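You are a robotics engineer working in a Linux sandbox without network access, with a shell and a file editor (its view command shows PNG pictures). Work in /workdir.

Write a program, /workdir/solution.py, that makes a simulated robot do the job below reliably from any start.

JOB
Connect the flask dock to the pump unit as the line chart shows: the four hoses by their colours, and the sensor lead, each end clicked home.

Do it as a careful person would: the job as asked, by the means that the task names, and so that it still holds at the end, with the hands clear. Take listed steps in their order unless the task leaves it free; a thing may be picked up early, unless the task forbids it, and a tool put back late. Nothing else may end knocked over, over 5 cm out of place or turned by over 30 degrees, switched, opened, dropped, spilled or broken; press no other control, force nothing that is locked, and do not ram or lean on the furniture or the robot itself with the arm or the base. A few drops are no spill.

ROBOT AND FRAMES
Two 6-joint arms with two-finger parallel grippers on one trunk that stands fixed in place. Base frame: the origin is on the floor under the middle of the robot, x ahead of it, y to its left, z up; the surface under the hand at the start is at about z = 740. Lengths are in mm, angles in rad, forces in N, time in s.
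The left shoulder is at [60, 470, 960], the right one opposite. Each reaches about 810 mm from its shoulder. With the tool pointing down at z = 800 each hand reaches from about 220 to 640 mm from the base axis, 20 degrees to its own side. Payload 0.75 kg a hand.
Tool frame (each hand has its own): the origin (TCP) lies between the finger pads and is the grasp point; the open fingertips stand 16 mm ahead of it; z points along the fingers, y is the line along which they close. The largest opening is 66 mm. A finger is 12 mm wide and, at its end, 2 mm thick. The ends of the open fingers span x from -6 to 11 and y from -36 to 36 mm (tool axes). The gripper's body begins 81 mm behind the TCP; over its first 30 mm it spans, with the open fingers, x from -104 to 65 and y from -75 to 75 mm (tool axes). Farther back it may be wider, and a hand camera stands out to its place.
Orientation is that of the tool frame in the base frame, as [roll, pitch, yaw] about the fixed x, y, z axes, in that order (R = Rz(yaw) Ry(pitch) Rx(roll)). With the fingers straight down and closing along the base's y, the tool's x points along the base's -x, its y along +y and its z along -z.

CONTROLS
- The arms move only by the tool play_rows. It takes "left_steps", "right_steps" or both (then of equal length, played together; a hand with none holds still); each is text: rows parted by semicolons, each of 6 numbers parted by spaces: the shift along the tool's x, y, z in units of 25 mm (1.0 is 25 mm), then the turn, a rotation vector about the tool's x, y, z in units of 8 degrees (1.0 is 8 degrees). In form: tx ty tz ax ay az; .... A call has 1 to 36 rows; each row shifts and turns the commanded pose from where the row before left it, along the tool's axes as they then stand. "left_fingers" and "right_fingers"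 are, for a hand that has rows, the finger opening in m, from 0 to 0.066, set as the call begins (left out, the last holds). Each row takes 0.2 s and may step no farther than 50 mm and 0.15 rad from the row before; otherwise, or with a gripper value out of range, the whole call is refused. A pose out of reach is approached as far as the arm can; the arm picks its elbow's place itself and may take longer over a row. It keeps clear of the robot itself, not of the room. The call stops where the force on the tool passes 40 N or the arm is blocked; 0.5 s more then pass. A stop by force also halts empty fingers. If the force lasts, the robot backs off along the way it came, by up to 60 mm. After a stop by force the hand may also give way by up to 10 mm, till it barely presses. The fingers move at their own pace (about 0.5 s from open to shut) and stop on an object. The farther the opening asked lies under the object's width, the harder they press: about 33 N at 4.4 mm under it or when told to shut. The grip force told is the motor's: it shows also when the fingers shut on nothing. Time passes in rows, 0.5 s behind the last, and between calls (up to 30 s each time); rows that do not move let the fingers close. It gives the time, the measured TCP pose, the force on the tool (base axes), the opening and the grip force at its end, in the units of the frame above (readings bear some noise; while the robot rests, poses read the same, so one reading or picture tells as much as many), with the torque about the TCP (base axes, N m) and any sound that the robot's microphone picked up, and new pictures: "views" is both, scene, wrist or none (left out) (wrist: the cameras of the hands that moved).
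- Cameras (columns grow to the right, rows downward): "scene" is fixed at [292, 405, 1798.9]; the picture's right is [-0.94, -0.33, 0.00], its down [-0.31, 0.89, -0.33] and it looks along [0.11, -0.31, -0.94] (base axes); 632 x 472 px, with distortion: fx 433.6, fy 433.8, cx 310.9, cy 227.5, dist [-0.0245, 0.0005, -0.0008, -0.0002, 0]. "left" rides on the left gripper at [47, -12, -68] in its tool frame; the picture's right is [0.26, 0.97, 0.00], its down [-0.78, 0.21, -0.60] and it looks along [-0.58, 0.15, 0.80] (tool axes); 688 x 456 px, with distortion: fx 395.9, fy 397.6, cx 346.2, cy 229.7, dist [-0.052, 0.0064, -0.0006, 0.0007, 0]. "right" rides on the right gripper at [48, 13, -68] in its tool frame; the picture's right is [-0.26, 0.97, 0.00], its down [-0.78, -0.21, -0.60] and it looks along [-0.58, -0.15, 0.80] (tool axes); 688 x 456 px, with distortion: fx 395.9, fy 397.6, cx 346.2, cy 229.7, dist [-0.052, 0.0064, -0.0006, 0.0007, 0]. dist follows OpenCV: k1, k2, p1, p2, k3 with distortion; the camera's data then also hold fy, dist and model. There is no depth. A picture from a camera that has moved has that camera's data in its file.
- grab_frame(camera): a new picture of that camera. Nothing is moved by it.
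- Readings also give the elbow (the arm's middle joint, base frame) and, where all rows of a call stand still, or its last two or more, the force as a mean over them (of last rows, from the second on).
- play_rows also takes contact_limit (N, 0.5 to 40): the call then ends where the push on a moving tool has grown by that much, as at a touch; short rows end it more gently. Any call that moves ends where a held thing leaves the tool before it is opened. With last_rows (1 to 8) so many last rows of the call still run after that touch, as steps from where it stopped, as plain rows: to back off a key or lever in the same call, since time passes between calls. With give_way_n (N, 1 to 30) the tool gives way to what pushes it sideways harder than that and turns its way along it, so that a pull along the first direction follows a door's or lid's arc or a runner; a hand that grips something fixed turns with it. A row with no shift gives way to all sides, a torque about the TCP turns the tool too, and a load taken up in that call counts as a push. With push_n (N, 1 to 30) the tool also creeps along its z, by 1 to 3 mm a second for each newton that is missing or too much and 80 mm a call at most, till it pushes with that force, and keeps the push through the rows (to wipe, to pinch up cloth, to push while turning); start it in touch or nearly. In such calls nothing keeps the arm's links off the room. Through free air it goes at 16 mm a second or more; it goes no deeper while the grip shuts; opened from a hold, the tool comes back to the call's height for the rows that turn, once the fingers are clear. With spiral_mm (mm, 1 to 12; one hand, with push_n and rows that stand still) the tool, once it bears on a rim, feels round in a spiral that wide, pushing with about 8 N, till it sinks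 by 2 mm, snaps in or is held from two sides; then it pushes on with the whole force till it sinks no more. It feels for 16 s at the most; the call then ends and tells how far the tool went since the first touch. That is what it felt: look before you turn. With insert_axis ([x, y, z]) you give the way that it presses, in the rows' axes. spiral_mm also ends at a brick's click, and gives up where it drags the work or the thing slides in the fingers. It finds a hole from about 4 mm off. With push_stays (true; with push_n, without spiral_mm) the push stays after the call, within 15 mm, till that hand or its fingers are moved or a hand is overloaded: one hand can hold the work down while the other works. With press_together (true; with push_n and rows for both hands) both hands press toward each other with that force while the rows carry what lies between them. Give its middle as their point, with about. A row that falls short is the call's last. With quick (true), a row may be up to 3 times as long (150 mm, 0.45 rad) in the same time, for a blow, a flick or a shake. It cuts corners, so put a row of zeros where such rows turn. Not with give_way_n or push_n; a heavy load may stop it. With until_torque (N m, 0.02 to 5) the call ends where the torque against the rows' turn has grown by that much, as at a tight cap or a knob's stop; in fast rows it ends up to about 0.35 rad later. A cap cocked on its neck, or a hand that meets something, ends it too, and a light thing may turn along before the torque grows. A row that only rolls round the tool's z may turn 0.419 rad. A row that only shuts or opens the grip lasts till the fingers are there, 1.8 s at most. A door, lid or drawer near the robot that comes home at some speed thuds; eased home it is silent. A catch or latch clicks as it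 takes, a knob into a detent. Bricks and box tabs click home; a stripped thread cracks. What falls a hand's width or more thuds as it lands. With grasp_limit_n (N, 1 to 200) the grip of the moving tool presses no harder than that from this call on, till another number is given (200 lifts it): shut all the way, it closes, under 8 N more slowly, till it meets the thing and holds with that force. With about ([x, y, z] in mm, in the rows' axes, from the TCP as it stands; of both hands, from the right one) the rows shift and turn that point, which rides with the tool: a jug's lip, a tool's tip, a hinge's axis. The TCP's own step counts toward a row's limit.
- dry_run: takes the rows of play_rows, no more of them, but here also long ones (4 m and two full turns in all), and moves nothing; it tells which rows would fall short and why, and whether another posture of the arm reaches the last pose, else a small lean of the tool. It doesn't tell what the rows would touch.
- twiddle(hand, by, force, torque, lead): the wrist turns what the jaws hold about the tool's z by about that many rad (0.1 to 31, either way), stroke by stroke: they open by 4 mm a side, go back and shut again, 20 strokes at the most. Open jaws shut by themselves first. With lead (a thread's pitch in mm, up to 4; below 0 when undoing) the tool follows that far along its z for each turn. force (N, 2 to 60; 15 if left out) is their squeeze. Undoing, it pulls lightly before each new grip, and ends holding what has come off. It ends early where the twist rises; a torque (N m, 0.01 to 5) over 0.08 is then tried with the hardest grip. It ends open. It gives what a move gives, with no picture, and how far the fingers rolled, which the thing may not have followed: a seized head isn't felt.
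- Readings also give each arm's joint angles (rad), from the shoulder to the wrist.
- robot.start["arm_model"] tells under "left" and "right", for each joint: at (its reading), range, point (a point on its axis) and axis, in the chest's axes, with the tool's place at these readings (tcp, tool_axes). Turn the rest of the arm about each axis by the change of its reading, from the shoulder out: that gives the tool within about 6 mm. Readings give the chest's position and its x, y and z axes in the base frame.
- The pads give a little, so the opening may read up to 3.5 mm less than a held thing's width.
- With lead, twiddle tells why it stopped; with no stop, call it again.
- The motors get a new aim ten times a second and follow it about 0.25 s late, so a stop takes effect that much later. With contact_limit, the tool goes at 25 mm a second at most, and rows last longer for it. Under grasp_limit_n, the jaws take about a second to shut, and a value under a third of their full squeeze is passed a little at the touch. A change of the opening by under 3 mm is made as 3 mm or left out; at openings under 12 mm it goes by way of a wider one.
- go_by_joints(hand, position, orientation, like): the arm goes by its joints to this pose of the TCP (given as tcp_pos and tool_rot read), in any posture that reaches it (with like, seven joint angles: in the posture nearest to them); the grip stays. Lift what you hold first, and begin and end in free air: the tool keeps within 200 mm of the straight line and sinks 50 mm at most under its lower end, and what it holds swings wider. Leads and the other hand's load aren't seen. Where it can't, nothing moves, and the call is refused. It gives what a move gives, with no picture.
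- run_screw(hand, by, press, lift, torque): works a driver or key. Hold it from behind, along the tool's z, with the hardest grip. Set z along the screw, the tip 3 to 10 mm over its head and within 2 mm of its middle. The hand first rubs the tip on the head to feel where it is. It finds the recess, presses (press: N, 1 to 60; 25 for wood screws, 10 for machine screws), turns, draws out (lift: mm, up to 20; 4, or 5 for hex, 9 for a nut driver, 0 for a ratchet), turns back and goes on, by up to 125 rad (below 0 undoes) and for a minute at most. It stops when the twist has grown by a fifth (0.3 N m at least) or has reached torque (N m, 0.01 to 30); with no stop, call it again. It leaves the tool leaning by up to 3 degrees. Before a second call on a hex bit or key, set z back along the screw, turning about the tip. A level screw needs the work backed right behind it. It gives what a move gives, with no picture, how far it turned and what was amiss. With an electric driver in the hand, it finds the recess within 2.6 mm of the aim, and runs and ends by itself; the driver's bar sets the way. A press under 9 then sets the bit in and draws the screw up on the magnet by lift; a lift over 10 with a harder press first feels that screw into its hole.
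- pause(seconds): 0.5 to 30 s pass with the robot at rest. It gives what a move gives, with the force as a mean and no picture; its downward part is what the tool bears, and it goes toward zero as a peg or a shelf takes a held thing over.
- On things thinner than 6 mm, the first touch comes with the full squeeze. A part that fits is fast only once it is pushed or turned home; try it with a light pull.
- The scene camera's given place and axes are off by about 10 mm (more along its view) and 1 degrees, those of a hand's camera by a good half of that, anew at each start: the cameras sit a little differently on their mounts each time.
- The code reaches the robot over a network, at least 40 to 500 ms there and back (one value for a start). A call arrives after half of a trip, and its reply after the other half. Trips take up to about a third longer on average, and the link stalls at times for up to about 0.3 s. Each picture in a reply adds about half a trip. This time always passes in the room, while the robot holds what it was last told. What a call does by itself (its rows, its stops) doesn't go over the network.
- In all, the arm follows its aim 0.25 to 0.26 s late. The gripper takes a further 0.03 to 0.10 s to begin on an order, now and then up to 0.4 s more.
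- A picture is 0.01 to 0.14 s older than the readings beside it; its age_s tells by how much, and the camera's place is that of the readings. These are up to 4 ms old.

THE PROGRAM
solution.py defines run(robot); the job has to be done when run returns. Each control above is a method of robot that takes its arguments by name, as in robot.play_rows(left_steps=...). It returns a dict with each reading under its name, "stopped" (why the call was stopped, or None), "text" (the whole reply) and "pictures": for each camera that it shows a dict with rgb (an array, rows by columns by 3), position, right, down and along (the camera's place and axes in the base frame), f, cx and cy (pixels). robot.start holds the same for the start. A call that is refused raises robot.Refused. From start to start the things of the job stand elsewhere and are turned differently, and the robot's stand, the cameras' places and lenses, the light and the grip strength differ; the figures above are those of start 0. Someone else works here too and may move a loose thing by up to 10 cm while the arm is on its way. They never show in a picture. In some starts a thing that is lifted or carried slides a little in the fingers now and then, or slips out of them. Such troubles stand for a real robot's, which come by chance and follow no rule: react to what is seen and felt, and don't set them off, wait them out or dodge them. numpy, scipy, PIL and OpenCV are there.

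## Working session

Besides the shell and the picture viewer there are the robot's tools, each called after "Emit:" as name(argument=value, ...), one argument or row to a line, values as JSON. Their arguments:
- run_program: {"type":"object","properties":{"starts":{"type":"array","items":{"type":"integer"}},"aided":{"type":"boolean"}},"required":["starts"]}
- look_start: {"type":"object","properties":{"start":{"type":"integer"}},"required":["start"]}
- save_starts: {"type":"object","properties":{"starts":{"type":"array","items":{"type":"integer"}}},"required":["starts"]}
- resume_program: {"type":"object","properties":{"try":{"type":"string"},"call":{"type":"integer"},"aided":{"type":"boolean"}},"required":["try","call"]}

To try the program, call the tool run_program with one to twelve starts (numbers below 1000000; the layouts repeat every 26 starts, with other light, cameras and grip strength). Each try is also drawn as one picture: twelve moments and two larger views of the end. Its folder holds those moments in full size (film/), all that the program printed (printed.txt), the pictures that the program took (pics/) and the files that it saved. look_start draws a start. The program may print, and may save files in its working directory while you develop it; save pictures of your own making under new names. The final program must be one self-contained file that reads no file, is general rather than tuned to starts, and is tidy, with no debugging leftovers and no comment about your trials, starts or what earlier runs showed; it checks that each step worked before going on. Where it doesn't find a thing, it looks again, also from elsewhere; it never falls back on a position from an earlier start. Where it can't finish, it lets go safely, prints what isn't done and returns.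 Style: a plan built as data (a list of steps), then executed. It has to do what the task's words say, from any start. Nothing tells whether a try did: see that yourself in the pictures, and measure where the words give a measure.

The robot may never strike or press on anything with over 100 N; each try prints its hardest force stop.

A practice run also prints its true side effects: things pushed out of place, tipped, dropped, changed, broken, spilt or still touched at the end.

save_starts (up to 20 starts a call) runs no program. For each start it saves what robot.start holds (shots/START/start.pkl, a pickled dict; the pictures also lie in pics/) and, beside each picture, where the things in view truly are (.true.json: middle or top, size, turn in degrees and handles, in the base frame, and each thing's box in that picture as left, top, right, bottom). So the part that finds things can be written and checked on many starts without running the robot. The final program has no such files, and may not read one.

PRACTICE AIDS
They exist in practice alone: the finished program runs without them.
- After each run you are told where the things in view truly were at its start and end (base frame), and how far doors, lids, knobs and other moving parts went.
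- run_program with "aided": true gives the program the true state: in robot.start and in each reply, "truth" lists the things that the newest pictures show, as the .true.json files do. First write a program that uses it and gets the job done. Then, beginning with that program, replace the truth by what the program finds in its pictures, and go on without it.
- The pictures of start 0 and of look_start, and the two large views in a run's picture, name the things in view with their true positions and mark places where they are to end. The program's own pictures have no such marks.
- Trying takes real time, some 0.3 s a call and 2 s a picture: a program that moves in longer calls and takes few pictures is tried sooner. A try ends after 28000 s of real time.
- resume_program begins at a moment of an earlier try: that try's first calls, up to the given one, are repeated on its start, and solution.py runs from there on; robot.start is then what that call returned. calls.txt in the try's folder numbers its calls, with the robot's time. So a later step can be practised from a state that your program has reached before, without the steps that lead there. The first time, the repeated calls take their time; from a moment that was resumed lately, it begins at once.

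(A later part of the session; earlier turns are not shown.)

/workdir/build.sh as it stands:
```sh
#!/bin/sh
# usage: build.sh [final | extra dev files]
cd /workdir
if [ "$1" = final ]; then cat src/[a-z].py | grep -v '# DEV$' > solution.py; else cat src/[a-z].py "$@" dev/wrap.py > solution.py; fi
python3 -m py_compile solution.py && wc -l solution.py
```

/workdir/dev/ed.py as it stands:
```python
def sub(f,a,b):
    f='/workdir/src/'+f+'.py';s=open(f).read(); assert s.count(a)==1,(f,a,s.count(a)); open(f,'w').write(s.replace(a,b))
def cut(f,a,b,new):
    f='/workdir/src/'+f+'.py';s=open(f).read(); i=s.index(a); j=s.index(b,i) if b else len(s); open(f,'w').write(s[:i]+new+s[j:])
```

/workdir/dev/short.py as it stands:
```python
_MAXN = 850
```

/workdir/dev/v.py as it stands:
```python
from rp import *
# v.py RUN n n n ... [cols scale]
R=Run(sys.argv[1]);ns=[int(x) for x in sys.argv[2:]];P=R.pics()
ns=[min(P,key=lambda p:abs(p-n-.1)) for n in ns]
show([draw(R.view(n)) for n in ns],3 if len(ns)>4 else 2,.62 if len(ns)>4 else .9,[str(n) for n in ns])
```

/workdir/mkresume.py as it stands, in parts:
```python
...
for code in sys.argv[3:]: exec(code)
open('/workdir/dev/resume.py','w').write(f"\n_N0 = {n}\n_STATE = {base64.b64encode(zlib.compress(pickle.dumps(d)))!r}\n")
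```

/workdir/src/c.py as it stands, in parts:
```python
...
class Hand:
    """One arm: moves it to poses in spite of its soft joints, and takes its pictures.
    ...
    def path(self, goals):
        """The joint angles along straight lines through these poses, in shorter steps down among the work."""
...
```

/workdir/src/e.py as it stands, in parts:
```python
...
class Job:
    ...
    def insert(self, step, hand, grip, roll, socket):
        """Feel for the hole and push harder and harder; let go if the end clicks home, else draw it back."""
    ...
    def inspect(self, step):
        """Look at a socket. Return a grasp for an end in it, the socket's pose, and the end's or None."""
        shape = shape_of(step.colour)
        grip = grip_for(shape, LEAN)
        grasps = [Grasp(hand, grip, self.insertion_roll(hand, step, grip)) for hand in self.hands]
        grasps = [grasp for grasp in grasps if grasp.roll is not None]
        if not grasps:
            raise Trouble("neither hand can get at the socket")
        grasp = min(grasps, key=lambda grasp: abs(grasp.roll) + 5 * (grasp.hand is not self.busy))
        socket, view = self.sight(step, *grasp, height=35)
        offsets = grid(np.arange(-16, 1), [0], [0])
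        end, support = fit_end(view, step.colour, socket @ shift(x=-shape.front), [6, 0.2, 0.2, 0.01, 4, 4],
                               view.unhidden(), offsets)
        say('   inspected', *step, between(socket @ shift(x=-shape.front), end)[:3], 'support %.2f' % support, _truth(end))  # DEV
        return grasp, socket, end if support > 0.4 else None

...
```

```bash
cd /workdir && grep -vE "PIC|dry . every|survey/look|use/park|  ends" runs/035_start125/out.txt | sed -E 's/; the commanded.*//; s/ +/ /g' | cut -c1-130 | head -130
```

```text
STEP yellow pump TAP 4
 checkpoint 844
845 park/press l t1687 [ 298.8 390.2 1047.5] F [-5 0 -2] op 65.9 
846 sight/press r t1692 [ 444.2 -122. 829.9] F [-4 -5 1] op 65.9 
848 sight/press r t1694 [ 403.2 -121.3 866. ] F [ 5 4 -3] op 65.9 
 socket [ 507. -119.9 784.8] [-0.2 -0.3 -0.1] hits 182/189
 inspected yellow pump TAP 4 [ 0. -0. 0.] support 0.00 TRUE [491, -90, 747] tilt 90
849 look_from/press r t1698 [ 302.2 -69. 1042.8] F [-6 -7 -3] op 65.9 
 grasp right roll 0 at [ 1.2 0. 12.5] lean 24.0 yaw 0.0 corner 6.6 -4.5
852 sight/press r t1703 [ 442.7 -119.9 808.9] F [-3 -4 2] op 65.9 
854 sight/press r t1706 [ 402.4 -120.7 867.6] F [ 4 4 -1] op 65.9 
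 socket [ 507. -119.8 784.2] [ 0.1 -1.1 0.2] hits 171/184
855 pick/press r t1711 [ 342.6 -154.3 818.5] F [0 1 2] op 25.0 
 hover [ 358.5 -193.5 746.3] -67 pitch 0 support 0.96 TRUE [364, -193, 748] tilt 90
857 settle/press r t1715 [ 356.5 -189.9 776.7] F [1 2 2] op 25.0 
 hover [ 358.7 -193.3 746.7] -67 pitch 0 support 0.99 TRUE [364, -193, 748] tilt 90
859 settle/press r t1717 [ 355.8 -192.4 765. ] F [-2 -2 2] op 25.0 
860 settle/press r t1719 [ 358.4 -190.2 766.9] F [ 0 0 -4] op 25.0 
861 settle/press r t1722 [ 357.5 -192.1 766.4] F [ 4 4 -3] op 25.0 
862 reach_down/press r t1724 [ 356.6 -191. 757.7] F [ 1 -1 2] op 25.0 
863 reach_down/press r t1726 [ 357.1 -189.9 756.3] F [-4 -4 2] op 25.0 
864 reach_down/press r t1728 [ 357.5 -189.4 756. ] F [-3 -2 4] op 25.0 
865 pick/set_fingers r t1730 [ 357.4 -189.6 756. ] F [-2 -4 5] op 15.4 
866 press r t1731 [ 356.9 -190.5 785.2] F [ 4 3 -4] op 15.4 
 grip at [-0.1 -0.1 14.3] lean 23.1 yaw -0.2 corner 4.6 -3.5 support 0.77
 insertion roll 0
868 plug_in/press r t1737 [ 455.1 -123.4 797.5] F [-4 -4 2] op 15.4 
 grip at [-0.7 -0.2 15.3] lean 20.1 yaw 0.1 corner 3.6 -2.9 support 0.73
 socket [ 507. -119.5 784.6] [ 0.1 -1.1 0.2] hits 73/87
 miss [-18.3 1. 3.7] [-3.2 0.4] TRUE [463, -118, 789] tilt 90
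870 settle/press r t1740 [ 470.7 -122.8 798.6] F [-5 -5 1] op 15.4 
871 settle/press r t1742 [ 471.6 -123.4 797.8] F [-2 -1 1] op 15.4 
872 settle/press r t1744 [ 470.8 -123.4 796.5] F [1 1 1] op 15.4 
 grip at [-0.8 -0.3 15.7] lean 19.2 yaw 0.3 corner 3.3 -2.6 support 0.79
 socket [ 507. -119.5 784.4] [ 0.1 -1.1 0.2] hits 63/77
 miss [-4.1 -0.3 -0.1] [-1. -0.] TRUE [477, -119, 787] tilt 87
874 insert/press r t1747 [ 479.3 -123. 797.3] F [-6 -5 0] op 15.4 
 entered [ 4.5 -0.4 -0.1] [-0.3 0.3 -0. ] TRUE [486, -119, 787] tilt 86
875 push/press r t1749 [ 483.6 -123.2 796.7] F [-16 -5 1] op 15.4 
 pushed 12 [ 8.8 -0.3 -0.6] [-0.2 0. 0.2] TRUE [490, -120, 787] tilt 86
876 push/press r t1751 [ 488.4 -123.8 796.3] F [-11 5 -8] op 15.4 
 pushed 18 [13.6 -0.8 -1. ] [ 0.2 -0.2 0. ] TRUE [494, -120, 786] tilt 87
877 push/press r t1753 [ 493.1 -123.9 795.9] F [-10 10 -6] op 15.4 snap 
 pushed 23 [18.3 -0.7 -1.4] [ 0.2 -0.3 0.3] TRUE [499, -120, 786] tilt 88
878 push/press r t1756 [ 493.5 -123.5 795.8] F [-29 -7 1] op 15.4 
 pushed 20 [18.5 -0.6 -2. ] [-0. 0.4 0.2] TRUE [499, -120, 786] tilt 88
879 insert/press r t1758 [ 493. -123.5 796. ] F [ 8 6 -2] op 15.4 
 relaxed [18.1 -0.4 -1.5] [ 0. -0.1 0.3] TRUE [499, -120, 786] tilt 88
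880 insert/set_fingers r t1760 [ 491.9 -123.8 795.8] F [ 2 1 -3] op 25.3 
881 insert/press r t1762 [ 431. -121.2 885.5] F [ 5 5 -2] op 25.3 
882 sight/press r t1765 [ 441.5 -179.3 832.6] F [-4 -3 2] op 65.3 
884 sight/press r t1767 [ 401.7 -175.9 867.6] F [ 4 3 -2] op 65.3 
 socket [ 506.8 -177.3 784.9] [ 0.1 -0.9 0.4] hits 91/95
 inspected black pump SENSOR [-2. -0. -0.] support 0.39 TRUE [499, -120, 786] tilt 88
TROUBLE the end does not sit home
885 withdraw/set_fingers r t1770 [ 401.7 -175.9 867.6] F [ 4 4 -2] op 65.3 
886 withdraw/press r t1771 [ 391. -176.5 890. ] F [ 5 4 -2] op 65.3 
887 withdraw/press r t1773 [ 375.4 -185.4 949.1] F [ 0 1 -4] op 65.3 
888 withdraw/reset_aim r t1774 [ 375.2 -185.2 948.2] F [1 0 2] op 65.3 
889 sight/press r t1776 [ 442.1 -121.7 830.8] F [-4 -4 1] op 65.3 
891 sight/press r t1779 [ 401.4 -123.3 865.1] F [ 3 3 -2] op 65.3 
 socket [ 506.9 -119.9 784.7] [-0.2 -0.4 -0.1] hits 154/164
 inspected yellow pump TAP 4 [-1.4 -0.2 0. ] support 1.00 TRUE [499, -120, 786] tilt 88
892 sight/press r t1782 [444.1 -67.1 830.2] F [-4 -4 2] op 65.3 
894 sight/press r t1784 [401.9 -67.2 866.4] F [ 4 6 -2] op 65.3 
 socket [506.8 -64.5 784.9] [ 0.1 -0.7 0.4] hits 130/145
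 inspected blue pump TAP 3 [-2.4 0.4 -0.1] support 1.00 TRUE [499, -64, 785] tilt 91
895 sight/press r t1788 [443.4 -13.1 831.6] F [-5 -6 2] op 65.3 
897 sight/press r t1790 [403.5 -13.1 866.7] F [ 5 6 -1] op 65.3 
 socket [506.6 -9.2 785.2] [ 0.2 -0.7 0.5] hits 126/134
 inspected green pump TAP 2 [-2.4 -0.2 -0. ] support 0.99 TRUE [499, -10, 785] tilt 90
898 park/press r t1795 [ 302.4 -394.7 1050.9] F [ 0 0 -3] op 65.3 
899 sight/press l t1800 [416.2 27. 819.6] F [-5 6 2] op 65.9 
TROUBLE the left hand fell short
900 withdraw/set_fingers l t1802 [416.4 27. 819.7] F [-4 6 2] op 65.9 
901 withdraw/press l t1803 [381.9 15.5 834. ] F [ 3 -6 -3] op 65.9 
902 withdraw/press l t1805 [344.2 12.1 887.1] F [ 3 -7 -1] op 65.9 
903 withdraw/reset_aim l t1806 [343.4 14.1 881.9] F [-3 4 0] op 65.9 
904 sight/press l t1810 [440.8 189.9 832. ] F [-4 4 1] op 65.9 
906 sight/press l t1812 [402.8 189.6 869.9] F [ 5 -4 -3] op 65.9 
 socket [505.4 195. 786.5] [ 0.1 -0.9 0.4] hits 128/132
 inspected green dock HIGHLAND [ 0. -0. 0.] support 0.00 TRUE [499, 250, 785] tilt 91
TROUBLE the end does not sit home
907 withdraw/set_fingers l t1814 [402.8 189.6 869.8] F [ 4 -4 -2] op 65.9 
908 withdraw/press l t1815 [393.8 190.3 891.7] F [ 4 -4 -1] op 65.9 
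909 withdraw/press l t1817 [379.6 201.2 952.1] F [ 0 0 -4] op 65.9 
910 withdraw/reset_aim l t1818 [379.2 201.2 951.2] F [ 0 -1 2] op 65.9 
911 sight/press l t1821 [441.9 244.9 831.1] F [-4 3 1] op 65.9 
913 sight/press l t1823 [403.2 245.3 870.3] F [ 5 -3 -1] op 65.9 
 socket [505.3 249.6 786.5] [-0. -1. 0.1] hits 137/144
 inspected yellow dock VALLEY [-2.5 -0.1 -0.1] support 0.98 TRUE [499, 250, 785] tilt 91
914 sight/press l t1827 [442.1 298.5 830. ] F [-5 3 3] op 65.9 
916 sight/press l t1829 [402.4 297.9 869.6] F [ 5 -2 -2] op 65.9 
 socket [505.3 304.7 786.2] [ 0.2 -1.1 0.3] hits 143/156
 inspected red dock HOUSE [-2.5 -0.1 -0.1] support 0.98 TRUE [499, 305, 785] tilt 91
917 sight/press l t1832 [442.6 354.3 832. ] F [-5 2 2] op 65.9 
919 sight/press l t1834 [404.8 353.3 871.2] F [ 4 -2 -2] op 65.9 
 socket [505.3 359.3 786.2] [ 0.2 -1.1 0.4] hits 94/97
 inspected blue dock FILTER [-2.8 -0.2 -0.1] support 0.99 TRUE [498, 360, 785] tilt 91
STEP green dock HIGHLAND
 checkpoint 919
920 sight/press l t1838 [441.6 188.4 829.5] F [-3 3 2] op 65.9 
922 sight/press l t1841 [400.9 189.5 868.6] F [ 4 -4 -2] op 65.9 
 socket [505. 194.6 786.2] [ 0.1 -1.1 0.3] hits 179/183
 inspected green dock HIGHLAND [0. 0. 0.] support 0.00 TRUE [499, 250, 785] tilt 91
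923 look_from/press l t1845 [ 309.6 227.3 1035.7] F [-5 3 -3] op 65.9 
 grasp left roll 0 at [ 1.2 0. 12.5] lean 24.0 yaw 0.0 corner 6.6 -4.5
926 sight/press l t1850 [439.9 190.5 808.9] F [-4 3 2] op 65.9 
928 sight/press l t1852 [402.1 188.3 868.1] F [ 4 -4 -2] op 65.9 
 socket [505.6 194.6 786.1] [ 0.2 -1.5 0.4] hits 166/168
929 pick/press l t1856 [403.4 218.9 824.7] F [ 1 -1 3] op 25.0 
 hover [437.3 242.2 747.8] 25 pitch -6 support 0.98 TRUE [443, 241, 750] tilt 82
931 settle/press l t1860 [441.6 236.4 780.1] F [-4 2 2] op 25.0 
 hover [435.7 240.5 749.6] 24 pitch -7 support 0.94 TRUE [443, 241, 750] tilt 82
933 settle/press l t1862 [439.2 231.9 772.5] F [-2 3 2] op 25.0 
934 settle/press l t1864 [438.6 235.4 771. ] F [1 0 2] op 25.0 
935 reach_down/press l t1866 [437.3 233.7 760.9] F [-4 3 1] op 25.0 
936 reach_down/press l t1869 [438.1 233.7 760.2] F [-3 3 1] op 25.0 
937 reach_down/press l t1871 [438.6 233.8 759.1] F [-3 2 2] op 25.0 
938 pick/set_fingers l t1872 [438.4 234.6 758.7] F [-4 3 6] op 15.4 
939 press l t1874 [439.5 236.2 787. ] F [ 1 0 -7] op 15.4 
 grip at [ 1.7 -0. 11. ] lean 24.3 yaw 0.6 corner 7.7 -5.6 support 0.51
 insertion roll 0
941 plug_in/press l t1878 [454.1 195.6 791.3] F [-9 8 2] op 15.4 
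 grip at [ 1.7 -0. 11. ] lean 24.3 yaw 0.6 corner 7.7 -5.6 support 0.00
 lay at [399. 172.4 748.5] 0 roll 0
944 lay/press l t1883 [420. 191.4 775.8] F [14 16 5] op 15.4 
TROUBLE the left hand fell short
945 withdraw/set_fingers l t1884 [416.7 186.7 775.8] F [16 17 5] op 27.8 
946 withdraw/press l t1886 [407.4 182.4 802.6] F [ 5 -3 -3] op 25.3 
```

```bash
cd /workdir && ./st 035_start125; cat runs/032_*/out.txt runs/030_*/out.txt | grep inspected | awk '{for(i=1;i<=NF;i++) if($i=="support") print $(i+1), $2}' | sort -n | head -12 | tr '\n' ';'; python3 dev/v.py 035_start125 883 923 932 940 942 960
```

```text
yellow TAP4 @844 I0.00 r roll 0 lean 24 [ 358 -193 746] -67 p12 p18 ! p23 p20 I0.39 TROUBLE the end does not sit home I1.00 I1.00 I0.99 TROUBLE the left hand fell short I0.00 TROUBLE the end does not sit home I0.98 I0.98 I0.99
green HIGHLAND @919 I0.00 l roll 0 lean 24 [437 242 747] 25 lay at [399 172 748] 0 roll 0 TROUBLE the left hand fell short
green HIGHLAND @948 I0.00 l roll 0 lean 24 [433 197 747] 10 S p12 p18 ! p23 p20
black SENSOR @984 I0.39
black SENSOR @1037 I0.39
0.00 red;0.00 red;0.00 red;0.00 red;0.00 red;0.00 red;0.00 red;0.00 red;0.00 red;0.00 red;0.00 red;0.00 red;
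```

View /workdir/view/m.png

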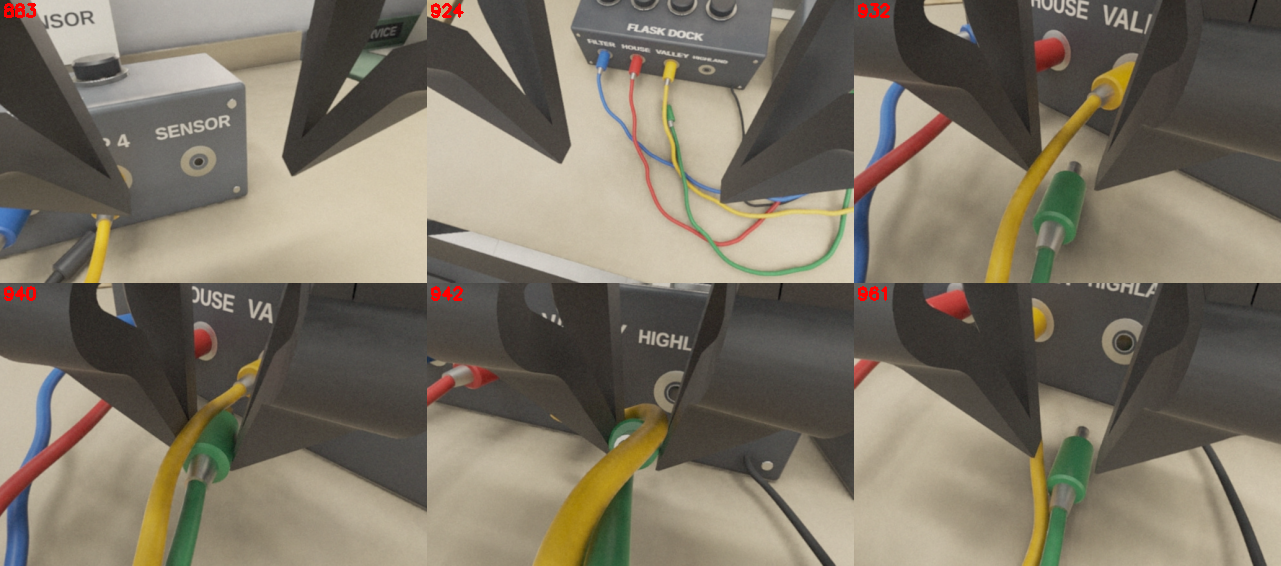

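```bash
cd /workdir && cat runs/032_*/out.txt runs/030_*/out.txt runs/029_*/out.txt| grep inspected | awk '{for(i=1;i<=NF;i++) if($i=="support" && $(i+1)>0.05) print $(i+1), $2}' | sort -n | head -24 | tr '\n' ';'
cat > dev/half.py <<'E'

# dev: leave some ends half in, once each
_HALF = {'HOUSE', 'TAP 2', 'TAP 4', 'SENSOR', 'FILTER'}
_ins, _yl, _rd = Job.insert, Hand.yielding, Hand.read
_sab = [0]
def _insert(self, step, *a):
    if step.socket in _HALF: _HALF.discard(step.socket); _sab[0] = 1
    try: return _ins(self, step, *a)
    finally: _sab[0] = 0
def _yielding(self, frame, force):
    if _sab[0] and force >= 12: _sab[0] = 2
    return _yl(self, frame, min(force, 8) if _sab[0] else force)
def _read(self, reply):
    _rd(self, reply)
    if _sab[0] == 2: self.heard = 'snap'
Job.insert, Hand.yielding, Hand.read = _insert, _yielding, _read
E
python3 - <<'E'
import sys;sys.path.insert(0,'/workdir/dev')
from ed import *
sub('e','end if support > 0.4 else None','end if support > 0.55 else None')
E
./build.sh dev/short.py dev/half.py
```

```text
0.84 black;0.86 black;0.86 green;0.87 green;0.88 green;0.91 black;0.91 black;0.91 black;0.91 black;0.91 green;0.91 green;0.91 green;0.91 green;0.91 green;0.92 green;0.92 green;0.92 green;0.92 green;0.92 green;0.93 black;0.93 black;0.93 black;0.93 black;0.93 black;1467 solution.py
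```

Emit:
run_program(
  starts=[131,132,133],
  aided=true,
)

```text
start 131: the program ran to its end; ended at 1202 s after 580 calls; force stops 0; side effects: none; picture: runs/036_start131/film.png
truly, at the start (base frame, mm): red hose middle [439.0, 114.0, 743.0]; hose coupling middle [401.0, 408.0, 748.0], turned 6.0 degrees; hose coupling middle [479.0, -180.0, 748.0], turned 4.0 degrees; green hose middle [296.0, 80.0, 743.0]; hose coupling middle [349.0, 372.0, 748.0], turned 177.0 degrees; hose coupling middle [238.0, -211.0, 748.0], turned -46.0 degrees; blue hose middle [448.0, 17.0, 745.0]; hose coupling middle [476.0, 312.0, 748.0], turned 177.0 degrees; hose coupling middle [430.0, -278.0, 748.0], turned -1.0 degrees; yellow hose middle [297.0, -40.0, 745.0]; hose coupling middle [301.0, 256.0, 748.0], turned 178.0 degrees; hose coupling middle [300.0, -337.0, 748.0], turned 0.0 degrees; sensor lead middle [460.0, -118.0, 744.0]; sensor plug middle [460.0, -352.0, 747.0], turned -180.0 degrees
truly, at the end (base frame, mm): red hose middle [448.0, 99.0, 758.0]; hose coupling middle [499.0, 205.0, 785.0], turned -92.0 degrees; hose coupling middle [499.0, -55.0, 785.0], turned -89.0 degrees; green hose middle [351.0, -7.0, 759.0]; hose coupling middle [499.0, 95.0, 785.0], turned -88.0 degrees; hose coupling middle [499.0, -110.0, 785.0], turned -91.0 degrees; blue hose middle [390.0, 47.0, 760.0]; hose coupling middle [499.0, 260.0, 785.0], turned -65.0 degrees; hose coupling middle [499.0, -165.0, 785.0], turned 91.0 degrees; yellow hose middle [372.0, -31.0, 761.0]; hose coupling middle [499.0, 150.0, 785.0], turned -88.0 degrees; hose coupling middle [499.0, -220.0, 785.0], turned -92.0 degrees; sensor lead middle [434.0, -98.0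, 754.0]; sensor plug middle [492.0, -278.0, 785.0], turned 152.0 degrees
blue to FILTER: the end is not to be made out in the fingers
yellow to TAP 4: the end does not sit home
green to TAP 2: the end does not sit home
red to HOUSE: the end does not sit home
blue to FILTER: the end does not sit home

start 132: the program ran to its end; ended at 1185 s after 593 calls; force stops 2, the hardest at 48 N; side effects: none; picture: runs/036_start132/film.png
truly, at the start (base frame, mm): red hose middle [476.0, 67.0, 743.0]; hose coupling middle [466.0, 364.0, 748.0], turned 1.0 degrees; hose coupling middle [485.0, -230.0, 748.0], turned -1.0 degrees; green hose middle [316.0, 208.0, 743.0]; hose coupling middle [345.0, 501.0, 748.0], turned -174.0 degrees; hose coupling middle [274.0, -82.0, 748.0], turned -178.0 degrees; blue hose middle [406.0, 182.0, 745.0]; hose coupling middle [450.0, 476.0, 748.0], turned -9.0 degrees; hose coupling middle [327.0, -102.0, 749.0], turned 169.0 degrees; yellow hose middle [349.0, 16.0, 746.0]; hose coupling middle [242.0, 289.0, 749.0], turned 13.0 degrees; hose coupling middle [392.0, -275.0, 750.0], turned -128.0 degrees; sensor lead middle [452.0, -12.0, 744.0]; sensor plug middle [447.0, -242.0, 747.0], turned -178.0 degrees
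truly, at the end (base frame, mm): red hose middle [443.0, 176.0, 758.0]; hose coupling middle [499.0, 305.0, 785.0], turned -90.0 degrees; hose coupling middle [499.0, 45.0, 785.0], turned -90.0 degrees; green hose middle [351.0, 88.0, 761.0]; hose coupling middle [499.0, 195.0, 785.0], turned -12.0 degrees; hose coupling middle [499.0, -10.0, 785.0], turned 92.0 degrees; blue hose middle [391.0, 148.0, 759.0]; hose coupling middle [499.0, 360.0, 785.0], turned 88.0 degrees; hose coupling middle [499.0, -65.0, 785.0], turned 91.0 degrees; yellow hose middle [375.0, 64.0, 764.0]; hose coupling middle [499.0, 250.0, 785.0], turned 93.0 degrees; hose coupling middle [499.0, -119.0, 785.0], turned 88.0 degrees; sensor lead middle [434.0, 3.0, 754.0]; sensor plug middle [496.0, -178.0, 784.0], turned 102.0 degrees
red to TAP 1: the right hand stopped in row 4 (right hand): the force on the tool passed its limit at 48 N (the readings are from after the stop); the commanded pose is now the measured one
blue to FILTER: the left hand stopped in row 4 (left hand): the held thing left the tool; the commanded pose is now the measured one
yellow to TAP 4: the end does not sit home
green to TAP 2: the end does not sit home
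red to HOUSE: the end does not sit home
blue to FILTER: the end does not sit home

start 133: the program ran to its end; ended at 998 s after 537 calls; force stops 0; side effects: none; picture: runs/036_start133/film.png
truly, at the start (base frame, mm): red hose middle [304.0, 16.0, 743.0]; hose coupling middle [332.0, 312.0, 748.0], turned -6.0 degrees; hose coupling middle [277.0, -280.0, 748.0], turned -8.0 degrees; green hose middle [274.0, 233.0, 743.0]; hose coupling middle [282.0, 530.0, 748.0], turned -179.0 degrees; hose coupling middle [265.0, -64.0, 748.0], turned -14.0 degrees; blue hose middle [439.0, 180.0, 745.0]; hose coupling middle [353.0, 463.0, 748.0], turned -158.0 degrees; hose coupling middle [484.0, -112.0, 748.0], turned 3.0 degrees; yellow hose middle [394.0, 150.0, 745.0]; hose coupling middle [429.0, 444.0, 748.0], turned -16.0 degrees; hose coupling middle [377.0, -147.0, 748.0], turned 179.0 degrees; sensor lead middle [413.0, 14.0, 746.0]; sensor plug middle [438.0, -156.0, 747.0], turned -179.0 degrees
truly, at the end (base frame, mm): red hose middle [358.0, 146.0, 761.0]; hose coupling middle [499.0, 305.0, 785.0], turned -69.0 degrees; hose coupling middle [499.0, 45.0, 785.0], turned -92.0 degrees; green hose middle [350.0, 89.0, 763.0]; hose coupling middle [499.0, 195.0, 785.0], turned -88.0 degrees; hose coupling middle [499.0, -10.0, 785.0], turned -97.0 degrees; blue hose middle [387.0, 146.0, 761.0]; hose coupling middle [499.0, 360.0, 785.0], turned -88.0 degrees; hose coupling middle [499.0, -64.0, 785.0], turned -93.0 degrees; yellow hose middle [382.0, 89.0, 763.0]; hose coupling middle [499.0, 250.0, 785.0], turned 90.0 degrees; hose coupling middle [499.0, -119.0, 785.0], turned -92.0 degrees; sensor lead middle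 [439.0, -17.0, 752.0]; sensor plug middle [494.0, -178.0, 785.0], turned -89.0 degrees
yellow to TAP 4: the end does not sit home
green to TAP 2: the end does not sit home
red to HOUSE: the end does not sit home
blue to FILTER: the end does not sit home
```

```bash
cd /workdir && grep -h "inspected black" runs/036_*/out.txt runs/032_*/out.txt runs/030_*/out.txt | cut -c1-110; grep -h "inspected" runs/036_*/out.txt | grep -v "TRUE .49[89]" | cut -c1-110; for s in 131 132 133; do echo; ./st 036_start$s; done
```

```text
   inspected black pump SENSOR [-3.5 -0.1  0. ] support 0.98 TRUE [492, -278, 785] tilt 91
   inspected black pump SENSOR [-3.2 -0.1  0. ] support 0.95 TRUE [492, -278, 785] tilt 91
   inspected black pump SENSOR [-2.1 -0.1 -0. ] support 0.89 TRUE [496, -178, 784] tilt 92
   inspected black pump SENSOR [-2.1 -0.1 -0. ] support 0.93 TRUE [496, -178, 784] tilt 92
   inspected black pump SENSOR [-2.6 -0.1 -0. ] support 0.95 TRUE [494, -178, 785] tilt 90
   inspected black pump SENSOR [-2.6 -0.1 -0. ] support 0.97 TRUE [494, -178, 785] tilt 90
   inspected black pump SENSOR [-1.6 -0.1 -0. ] support 0.98 TRUE [496, -178, 785] tilt 90
   inspected black pump SENSOR [-1.7 -0.2  0. ] support 1.00 TRUE [496, -278, 785] tilt 90
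   inspected black pump SENSOR [-1.5 -0.1 -0. ] support 1.00 TRUE [496, -228, 785] tilt 90
   inspected black pump SENSOR [-1.6 -0.2  0. ] support 0.95 TRUE [496, -178, 785] tilt 90
   inspected black pump SENSOR [-1.1 -0.2 -0. ] support 0.93 TRUE [496, -228, 785] tilt 89
   inspected black pump SENSOR [-1.4  0.1 -0. ] support 0.91 TRUE [496, -178, 785] tilt 90
   inspected black pump SENSOR [-1.4 -0.  -0. ] support 1.00 TRUE [496, -178, 785] tilt 90
   inspected black pump SENSOR [-1.5 -0.1 -0. ] support 0.96 TRUE [496, -228, 785] tilt 90
   inspected black pump SENSOR [-1.  -0.2  0. ] support 0.95 TRUE [496, -278, 786] tilt 88
   inspected black pump SENSOR [-1.4  0.2 -0.1] support 0.96 TRUE [546, -178, 785] tilt 90
   inspected black pump SENSOR [-1.1 -0.3  0. ] support 0.93 TRUE [546, -228, 785] tilt 89
   inspected black pump SENSOR [-1.5  0.  -0. ] support 1.00 TRUE [496, -228, 785] tilt 90
   inspected black pump SENSOR [-1.4 -0.1 -0. ] support 0.91 TRUE [496, -278, 785] tilt 90
   inspected black pump SENSOR [-1.6 -0.1 -0. ] support 0.93 TRUE [496, -178, 785] tilt 90
   inspected black pump SENSOR [-1.4 -0.  -0. ] support 1.00 TRUE [496, -178, 785] tilt 90
   inspected black pump SENSOR [-1.2 -0.2  0. ] support 0.93 TRUE [496, -178, 785] tilt 90
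   inspected black pump SENSOR [-1.5 -0.  -0. ] support 0.98 TRUE [496, -128, 785] tilt 90
   inspected black pump SENSOR [-1.7 -0.2  0. ] support 0.95 TRUE [496, -228, 785] tilt 91
   inspected black pump SENSOR [-1.7 -0.4  0.1] support 0.91 TRUE [495, -179, 785] tilt 89
   inspected black pump SENSOR [-1.7 -0.4  0.1] support 0.91 TRUE [495, -179, 785] tilt 89
   inspected black pump SENSOR [-1.2 -0.2  0. ] support 0.96 TRUE [496, -178, 785] tilt 90
   inspected black pump SENSOR [-1.6 -0.1 -0. ] support 1.00 TRUE [496, -178, 785] tilt 91
   inspected black pump SENSOR [-1.6  0.  -0. ] support 0.86 TRUE [496, -178, 785] tilt 90
   inspected black pump SENSOR [-1.5  0.  -0. ] support 0.84 TRUE [496, -178, 785] tilt 90
   inspected black pump SENSOR [-3.5 -0.1  0. ] support 0.98 TRUE [492, -278, 785] tilt 91
   inspected yellow pump TAP 4 [-7.5  0.2 -0.1] support 1.00 TRUE [493, -220, 785] tilt 91
   inspected green pump TAP 2 [-7.6  0.  -0.1] support 0.95 TRUE [493, -110, 785] tilt 91
   inspected red dock HOUSE [-5.4  0.3  0. ] support 0.88 TRUE [494, 205, 786] tilt 88
   inspected blue dock FILTER [-7.8 -0.5 -0.1] support 0.71 TRUE [492, 259, 785] tilt 91
   inspected red dock HOUSE [-5.5  0.3  0.1] support 0.89 TRUE [494, 205, 786] tilt 88
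   inspected blue dock FILTER [-7.8 -0.4 -0.1] support 0.64 TRUE [492, 259, 785] tilt 91
   inspected green pump TAP 2 [-7.5  0.  -0.1] support 0.94 TRUE [493, -110, 785] tilt 91
   inspected yellow pump TAP 4 [-7.5  0.2 -0.1] support 1.00 TRUE [493, -220, 785] tilt 91
   inspected black pump SENSOR [-3.2 -0.1  0. ] support 0.95 TRUE [492, -278, 785] tilt 91
   inspected red pump TAP 1 [-4.7 -0.4 -0.1] support 0.68 TRUE [495, 44, 786] tilt 88
   inspected black pump SENSOR [-2.1 -0.1 -0. ] support 0.89 TRUE [496, -178, 784] tilt 92
   inspected yellow pump TAP 4 [-7.5  0.2 -0.1] support 0.99 TRUE [494, -120, 784] tilt 92
   inspected green pump TAP 2 [-7.8  0.  -0.1] support 0.98 TRUE [493, -10, 785] tilt 91
   inspected red dock HOUSE [-6.3  0.3 -0. ] support 0.56 TRUE [493, 306, 785] tilt 89
   inspected blue dock FILTER [-7.4 -0.2 -0. ] support 0.99 TRUE [494, 360, 785] tilt 91
   inspected red dock HOUSE [-6.6  0.4 -0. ] support 0.62 TRUE [493, 306, 785] tilt 89
   inspected blue dock FILTER [-7.3 -0.2 -0. ] support 0.97 TRUE [494, 360, 785] tilt 91
   inspected green pump TAP 2 [-7.9  0.  -0.1] support 0.97 TRUE [493, -10, 785] tilt 91
   inspected yellow pump TAP 4 [-7.6  0.3 -0.1] support 1.00 TRUE [494, -120, 784] tilt 92
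   inspected black pump SENSOR [-2.1 -0.1 -0. ] support 0.93 TRUE [496, -178, 784] tilt 92
   inspected black pump SENSOR [-2.6 -0.1 -0. ] support 0.95 TRUE [494, -178, 785] tilt 90
   inspected yellow pump TAP 4 [-7.4  0.6 -0.1] support 0.99 TRUE [494, -119, 785] tilt 91
   inspected green pump TAP 2 [-9.8  0.2 -0.1] support 0.94 TRUE [492, -9, 784] tilt 93
   inspected red dock HOUSE [-8.2 -0.1 -0. ] support 1.00 TRUE [493, 305, 784] tilt 92
   inspected blue dock FILTER [-7.9 -0.6 -0.1] support 0.92 TRUE [493, 359, 784] tilt 92
   inspected red dock HOUSE [-8.1 -0.1 -0. ] support 1.00 TRUE [493, 305, 784] tilt 92
   inspected blue dock FILTER [-7.8 -0.6 -0.1] support 0.93 TRUE [493, 359, 784] tilt 92
   inspected green pump TAP 2 [-10.1   0.2  -0.1] support 0.99 TRUE [492, -9, 784] tilt 93
   inspected yellow pump TAP 4 [-7.5  0.7 -0.1] support 1.00 TRUE [494, -119, 784] tilt 91
   inspected black pump SENSOR [-2.6 -0.1 -0. ] support 0.97 TRUE [494, -178, 785] tilt 90

red TAP1 @54 r roll 21 lean 12 [ 477 -177 748] -84 NOROLL lay at [ 392 -162 748] -75 roll 0
blue FILTER @75 l roll 0 lean -148 [471 306 749] 85 TROUBLE the end is not to be made out in the fingers
blue FILTER @102 l roll 0 lean -148 [469 306 749] 84 NOROLL lay at [379 292 748] 75 roll 0
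blue FILTER @121 l roll 0 lean 24 [379 301 747] 88 p12 p20
red TAP1 @151 r roll -7 lean 24 [ 392 -179 749] -103 p12 p18 ! p23 p20
blue TAP3 @183 r roll 14 lean 24 [ 440 -246 748] -82 p12 p18 ! p23 p20
red HOUSE @212 l roll 0 lean 24 [392 430 748] 113 p12 p20
green TAP2 @240 r roll -14 lean 24 [ 236 -210 748] -100 p12 p20
green HIGHLAND @270 l roll 0 lean 24 [343 380 747] 80 p12 p18 ! p23 p20
yellow VALLEY @298 l roll 28 lean 24 [208 189 748] 115 NOROLL lay at [295 181 748] 60 roll 0
yellow VALLEY @315 l roll 0 lean 24 [291 189 747] 77 S S S S ! p28 p20
yellow TAP4 @351 r roll 0 lean 24 [ 307 -335 748] -85 p12 p20
black SENSOR @383 r roll 7 lean -156 [ 461 -308 747] -81 NOROLL lay at [ 405 -308 747 ] -75 roll 0
black SENSOR @402 r roll 0 lean 24 [ 408 -316 746] -73 p12 p20 I0.98 I1.00 TROUBLE the end does not sit home I1.00 I0.95 TROUBLE the end does not sit home I0.99 I0.98 I0.99 I0.88 TROUBLE the end does not sit home I0.71 TROUBLE the end does not sit home
red HOUSE @472 I0.89 [488 205 786] -1 ! p12 p20
blue FILTER @490 I0.64 [487 259 784] 3 p12 p18 ! p23 p20
green TAP2 @511 I0.94 [ 491 -108 784] -0 p12 ! p18 p20
yellow TAP4 @531 I1.00 [ 491 -218 784] -0 p12 ! p18 p20 I0.95 I1.00 I0.93 I0.97 I0.97 I0.97 I0.99 I0.97 I1.00

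red TAP1 @52 r roll 0 lean -156 [ 485 -224 747] -88 NOROLL lay at [ 406 -119 748] -75 roll 0
red TAP1 @75 r roll 0 lean 24 [ 404 -130 746] -90 S S S S p28 lay at [322 44 748] 0 roll 0 TROUBLE the right hand stopped in row 4 (right hand): the force on the tool
red TAP1 @124 I0.68 [496 45 784] 3 p12 ! p18 p20
red HOUSE @146 l roll 0 lean 12 [487 508 748] 99 NOROLL lay at [407 494 748] 105 roll 0
red HOUSE @166 l roll 0 lean 24 [406 498 748] 120 p12 p20
yellow VALLEY @194 l roll 21 lean 24 [242 285 749] 121 NOROLL lay at [299 290 748] 60 roll 0
yellow VALLEY @216 l roll 7 lean 24 [292 314 748] 95 p12 p18 ! p23 p20
yellow TAP4 @246 r roll 0 lean 24 [ 392 -253 747] -81 p12 p20
blue TAP3 @275 l roll 0 lean 24 [283 -90 748] -109 p12 p18 ! p23 p20
blue FILTER @308 l roll -7 lean 24 [450 426 747] 68 TROUBLE the left hand stopped in row 4 (left hand): the held thing left the
blue FILTER @327 l roll -7 lean 24 [446 420 748 ] 70 p12 p20
green TAP2 @354 l roll -7 lean 24 [256 -85 747] -103 S p12 p20
green HIGHLAND @386 l roll 0 lean 24 [346 474 747] 78 p12 p18 ! p23 p20
black SENSOR @415 r roll 7 lean 24 [ 442 -189 745] -76 p12 ! p20 I0.89 I0.99 TROUBLE the end does not sit home I0.97 I0.98 TROUBLE the end does not sit home I1.00 I0.95 I0.99 I0.56 TROUBLE the end does not sit home I0.99 TROUBLE the end does not sit home
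red HOUSE @485 I0.62 [494 307 785] -3 p12 ! p18 p20
blue FILTER @505 I0.97 [493 361 784] 1 p12 ! p18 p20
green TAP2 @524 I0.97 [491 -9 784] -0 p12 ! p18 p20
yellow TAP4 @544 I1.00 [ 492 -119 783] -1 p12 ! p18 p20 I0.93 I1.00 I0.99 I0.89 I0.97 I0.97 I1.00 I0.92 I0.99

blue TAP3 @52 r roll 21 lean 0 [ 480 -105 746] -85 NOROLL lay at [ 401 -181 748] -75 roll 0
blue TAP3 @73 r roll 0 lean 24 [ 397 -186 746 ] -76 S p12 p18 ! p23 p20
blue FILTER @110 l roll 0 lean 24 [372 398 747] 95 p12 p20
red HOUSE @139 l roll 0 lean 24 [323 314 747] 86 p12 p20
red TAP1 @174 l roll 0 lean 32 [ 278 -172 749] -88 p12 p18 ! p23 p20
green TAP2 @204 l roll -7 lean 24 [261 -59 748] -81 p12 p20
green HIGHLAND @236 l roll 0 lean 24 [260 465 746] 86 p12 ! p18 p20
yellow VALLEY @263 l roll -7 lean 24 [426 478 747] 86 p12 p18 ! p23 p20
yellow TAP4 @293 r roll 0 lean 24 [ 363 -193 746] -75 p12 p20
black SENSOR @323 r roll 14 lean -156 [ 444 -162 747] -92 NOROLL lay at [ 403 -208 747 ] -75 roll 0
black SENSOR @342 r roll 0 lean 12 [ 401 -207 744] -108 NOROLL lay at [ 367 -209 747 ] -75 roll 0
black SENSOR @360 r roll -14 lean 24 [ 366 -201 745] -112 p12 p20 I0.95 I0.99 TROUBLE the end does not sit home I1.00 I0.94 TROUBLE the end does not sit home I0.99 I0.98 I0.99 I1.00 TROUBLE the end does not sit home I0.92 TROUBLE the end does not sit home
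red HOUSE @430 I1.00 [485 312 783] 1 p12 ! p18 p20
blue FILTER @449 I0.93 [484 367 783] 4 p12 ! p18 p20
green TAP2 @468 I0.99 [488 -2 784] 0 p12 ! p18 p20
yellow TAP4 @487 I1.00 [ 488 -113 783] -1 p12 ! p18 p20 I0.97 I1.00 I0.99 I1.00 I0.99 I1.00 I1.00 I1.00 I1.00
```

```bash
cd /workdir && ./sc 036_start132 75 | tail -n +16; ./sc 036_start131 315 | tail -n +16; ./sc 036_start131 75
```

```text
90 reach_down/press r t172 [ 404.5 -126. 759.2] F [ 2 4 11] op 25.6 
91 pick/set_fingers r t173 [ 400.8 -125.7 759. ] F [-3 1 11] op 15.5 
92 press r t175 [ 403.2 -127.8 786.3] F [-1 0 -4] op 15.1 
 grip at [ 0.3 -0. 13.4] lean 24.1 yaw -0.5 corner 5.4 -4.0 support 0.56
 insertion roll 18
94 plug_in/press r t181 [458.3 39. 800.4] F [-5 -7 2] op 15.1 
 grip at [ 0.1 -0.1 13.6] lean 23.7 yaw -0.8 corner 5.1 -4.0 support 0.71
 socket [511.9 46.3 786. ] [ 0.2 -1.3 0.2] hits 71/71
 miss [-19.5 -0.8 4.8] [-0.6 -0.4] TRUE [463, 44, 790] tilt 91
96 settle/press r t184 [474.2 39.8 798.2] F [-6 -7 2] op 15.1 
97 settle/press r t186 [472.7 39.3 794.8] F [-3 -6 2] op 15.1 
98 settle/press r t188 [473.6 39.4 795.6] F [-5 -7 0] op 15.1 
 grip at [ 0. -0.1 13.7] lean 23.6 yaw -0.6 corner 5.0 -3.9 support 0.71
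 socket [511.8 46.6 786.4] [ 0.2 -1.3 0.2] hits 76/77
 miss [-3.9 -0.3 -0.9] [-0.3 0.2] TRUE [478, 45, 785] tilt 91
100 insert/press r t191 [478.3 43.8 797.8] F [-11 -10 2] op 15.1 
 entered [0.5 3.9 0.7] [18.3 0.5 0.2] TRUE [483, 49, 787] tilt 90
101 search/press r t194 [478.5 41.7 798.1] F [ 3 9 -2] op 15.1 
 searched [0.8 1.8 1.5] [18.2 -0.2 0.2] TRUE [483, 47, 787] tilt 91
102 search/press r t198 [478.6 42.6 798.6] F [ 0 8 -1] op 15.1 
 searched [0.9 2.7 1.7] [18.3 0.1 0. ] TRUE [483, 48, 788] tilt 90
103 search/press r t202 [478.4 43.8 797.8] F [ 1 10 -2] op 15.1 
 searched [0.7 3.9 1.1] [18.3 -0. 0.2] TRUE [483, 49, 787] tilt 91
104 search/press r t206 [482.3 39.2 795.8] F [ 4 7 -4] op 15.1 
 searched [ 4.6 -0.9 -1.1] [17.9 -0. 0. ] TRUE [487, 45, 785] tilt 91
105 push/press r t208 [491.1 38.7 796.8] F [-8 16 -5] op 15.1 
 pushed 28 [13.6 -1.4 0.4] [18.4 -1. -0.2] TRUE [495, 44, 786] tilt 88
106 insert/press r t210 [489.9 37.8 797.6] F [ 1 2 -7] op 15.1 the force on the tool passed its limit at 44 N (the readings a
 lay at [322.3 44.8 748.5] 0 roll 0
108 lay/press r t212 [485.5 36.9 799.9] F [-12 -13 2] op 15.1 the force on the tool passed its limit at 48 N (the readings ar
TROUBLE the right hand the force on the tool passed its limit at 48 N (the readings are from after the stop)
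109 withdraw/set_fingers r t213 [488.6 37.4 801.9] F [0 0 1] op 25.2 
110 withdraw/press r t215 [479.7 27.9 814.3] F [ 6 8 -4] op 25.2 
111 withdraw/press r t217 [465.1 17.3 870.5] F [ 6 7 -2] op 25.2 
112 withdraw/reset_aim r t218 [464.9 16.6 866.9] F [1 1 1] op 25.2 
113 park/press r t222 [ 298.7 -398. 1049. ] F [ 0 0 -2] op 65.2 
114 look_from/press l t224 [ 303.4 394.6 1029.7] F [0 1 2] op 65.9 
116 look_from/press l t227 [ 300.6 554.8 1035. ] F [-5 -2 -2] op 65.9 
118 look_from/press l t231 [ 302.1 232.8 1033.3] F [-5 4 -3] op 65.9 
120 look_from/press l t235 [ 298.9 70. 1034.7] F [-5 8 -4] op 65.9 
122 park/press l t239 [ 304.3 404.4 1046.5] F [ 5 -2 0] op 65.9 
123 look_from/press r t241 [ 298.7 -229.9 1041.1] F [-4 -3 0] op 65.2 
STEP red pump TAP 1
 insertion roll 0
330 plug_in/press l t689 [453.9 140.8 798.8] F [-3 3 2] op 15.4 
 grip at [ 0.7 0.1 13.7] lean 21.6 yaw -0.1 corner 5.5 -3.9 support 0.73
 socket [508.7 150. 786.1] [ 0. -1.8 0.1] hits 67/67
 miss [-19.2 1.7 3.5] [-2.7 0.5] TRUE [463, 151, 788] tilt 91
332 settle/press l t692 [470.4 139.5 799.5] F [-4 3 0] op 15.4 
333 settle/press l t694 [471.5 140. 798.8] F [-4 3 2] op 15.4 
334 settle/press l t696 [470.7 141.8 796.3] F [0 0 1] op 15.4 
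335 settle/press l t699 [469.8 140.8 795.9] F [ 3 -2 -2] op 15.4 
 grip at [ 1. 0.1 13.1] lean 22.7 yaw 0.1 corner 6.1 -4.2 support 0.73
 socket [508.7 149.7 786.2] [ 0. -1.8 0.1] hits 70/74
 miss [-5.4 0.9 -2. ] [1.3 0.3] TRUE [477, 150, 784] tilt 88
337 settle/press l t701 [470.2 138.9 796.9] F [ 4 -6 -3] op 15.4 
 grip at [ 0.8 0.1 13.5] lean 21.7 yaw -0.2 corner 5.7 -3.9 support 0.69
 socket [508.7 149.7 786.1] [ 0. -1.8 0.1] hits 80/80
 miss [-4.1 -0.6 -0.4] [-0.9 -0.2] TRUE [479, 149, 785] tilt 89
339 insert/press l t704 [475.4 137. 796.3] F [-14 6 4] op 15.4 
 entered [ 0.4 -2.7 -1.5] [0. 0.6 0.2] TRUE [483, 147, 785] tilt 88
340 search/press l t708 [475.3 137.5 796.4] F [-7 0 -5] op 15.4 
 searched [ 0.4 -2.6 -1.4] [ 0.1 0.6 -0.5] TRUE [483, 147, 785] tilt 88
341 search/press l t712 [475.3 137. 796.4] F [-5 0 -4] op 15.4 
 searched [ 0.5 -3. -1.3] [ 0.2 0.3 -0.5] TRUE [483, 147, 785] tilt 89
342 search/press l t716 [475.3 137.3 796.3] F [-4 0 -5] op 15.4 
 searched [ 0.5 -2.6 -1.3] [ 0.1 0.1 -0.3] TRUE [483, 147, 785] tilt 90
343 search/press l t720 [479.1 140.4 797.4] F [ 0 -3 -9] op 15.4 
 searched [ 4.3 0.7 -0.3] [0.2 0.1 0.1] TRUE [487, 150, 786] tilt 89
344 push/press l t722 [493.2 140.7 798.4] F [-16 -3 -9] op 15.4 snap 
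 pushed 28 [18.8 0.6 0.9] [-0.3 -1. -0.7] TRUE [499, 150, 785] tilt 89
345 push/press l t724 [494.8 140.6 798.3] F [-33 10 4] op 15.4 
 pushed 20 [19.6 0.7 -0.2] [0.4 0.6 0.2] TRUE [499, 150, 785] tilt 89
346 insert/press l t726 [493.9 140.4 798.1] F [ 6 -5 -3] op 15.4 
 relaxed [19. 0.4 0. ] [-0.1 -0. -0.1] TRUE [499, 150, 785] tilt 90
347 insert/set_fingers l t728 [493.2 140.3 797.6] F [ 2 -1 -4] op 25.3 
348 insert/press l t731 [437.1 140.2 888.5] F [ 4 -5 -3] op 25.3 
349 park/press l t734 [ 303.9 403.2 1045.8] F [ 0 0 -3] op 65.3 
350 look_from/press r t736 [ 298.3 -390.4 1039.1] F [ 0 -1 2] op 66.0 
STEP yellow pump TAP 4
 checkpoint 75
 grasp left roll 0 at [ 1.4 0. 12.6] lean -148.0 yaw -0.0 corner -7.3 -3.3
77 pick/press l t150 [477.5 364.3 809.7] F [1 0 2] op 25.1 
 hover [471.7 306.8 749.6] 85 pitch -0 support 0.98 TRUE [476, 313, 749] tilt 90
79 settle/press l t154 [471.7 311.5 775.8] F [1 1 2] op 25.1 
 hover [471.1 308.2 750.1] 85 pitch 0 support 0.84 TRUE [476, 313, 749] tilt 90
81 settle/press l t156 [469.7 312.7 766.2] F [2 0 2] op 25.1 
82 settle/press l t158 [470.8 313.5 764.7] F [-5 1 2] op 25.1 
83 reach_down/press l t161 [468.7 314.1 756.7] F [1 0 1] op 25.1 
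84 reach_down/press l t163 [469.8 314.2 754.2] F [-4 0 2] op 25.1 
85 reach_down/press l t165 [470.9 314.4 753.7] F [2 0 7] op 25.1 
86 pick/set_fingers l t167 [470.6 314.4 753.7] F [3 2 5] op 15.6 
87 press l t168 [468.7 311.7 783.4] F [ 5 0 -3] op 2.4 
 grip at [11.8 -0.3 15. ] lean -150.9 yaw -0.6 corner -15.1 3.4 support 0.06
TROUBLE the end is not to be made out in the fingers
89 withdraw/set_fingers l t170 [467.7 312.3 783.1] F [ 4 0 -4] op 25.1 
90 withdraw/press l t172 [468.8 324.1 805. ] F [-2 0 -4] op 25.1 
91 withdraw/press l t174 [454.6 333.2 863.8] F [ 5 -1 -3] op 25.1 
92 withdraw/reset_aim l t175 [454.3 334. 862.6] F [1 0 3] op 25.1 
93 park/press l t181 [ 307.6 404.6 1044.6] F [ 0 0 -4] op 66.0 
94 look_from/press r t183 [ 301.6 -232.9 1039.8] F [-5 -4 -2] op 65.3 
96 look_from/press r t187 [ 297.6 -388.7 1042.8] F [5 2 0] op 65.3 
98 look_from/press r t191 [ 302.1 -71.5 1038.6] F [-6 -7 -3] op 65.3 
100 park/press r t196 [ 299.7 -401.8 1048.5] F [6 1 1] op 65.3 
101 look_from/press l t200 [ 302.6 64.9 1035.2] F [-5 7 -3] op 66.0 
STEP blue dock FILTER
```

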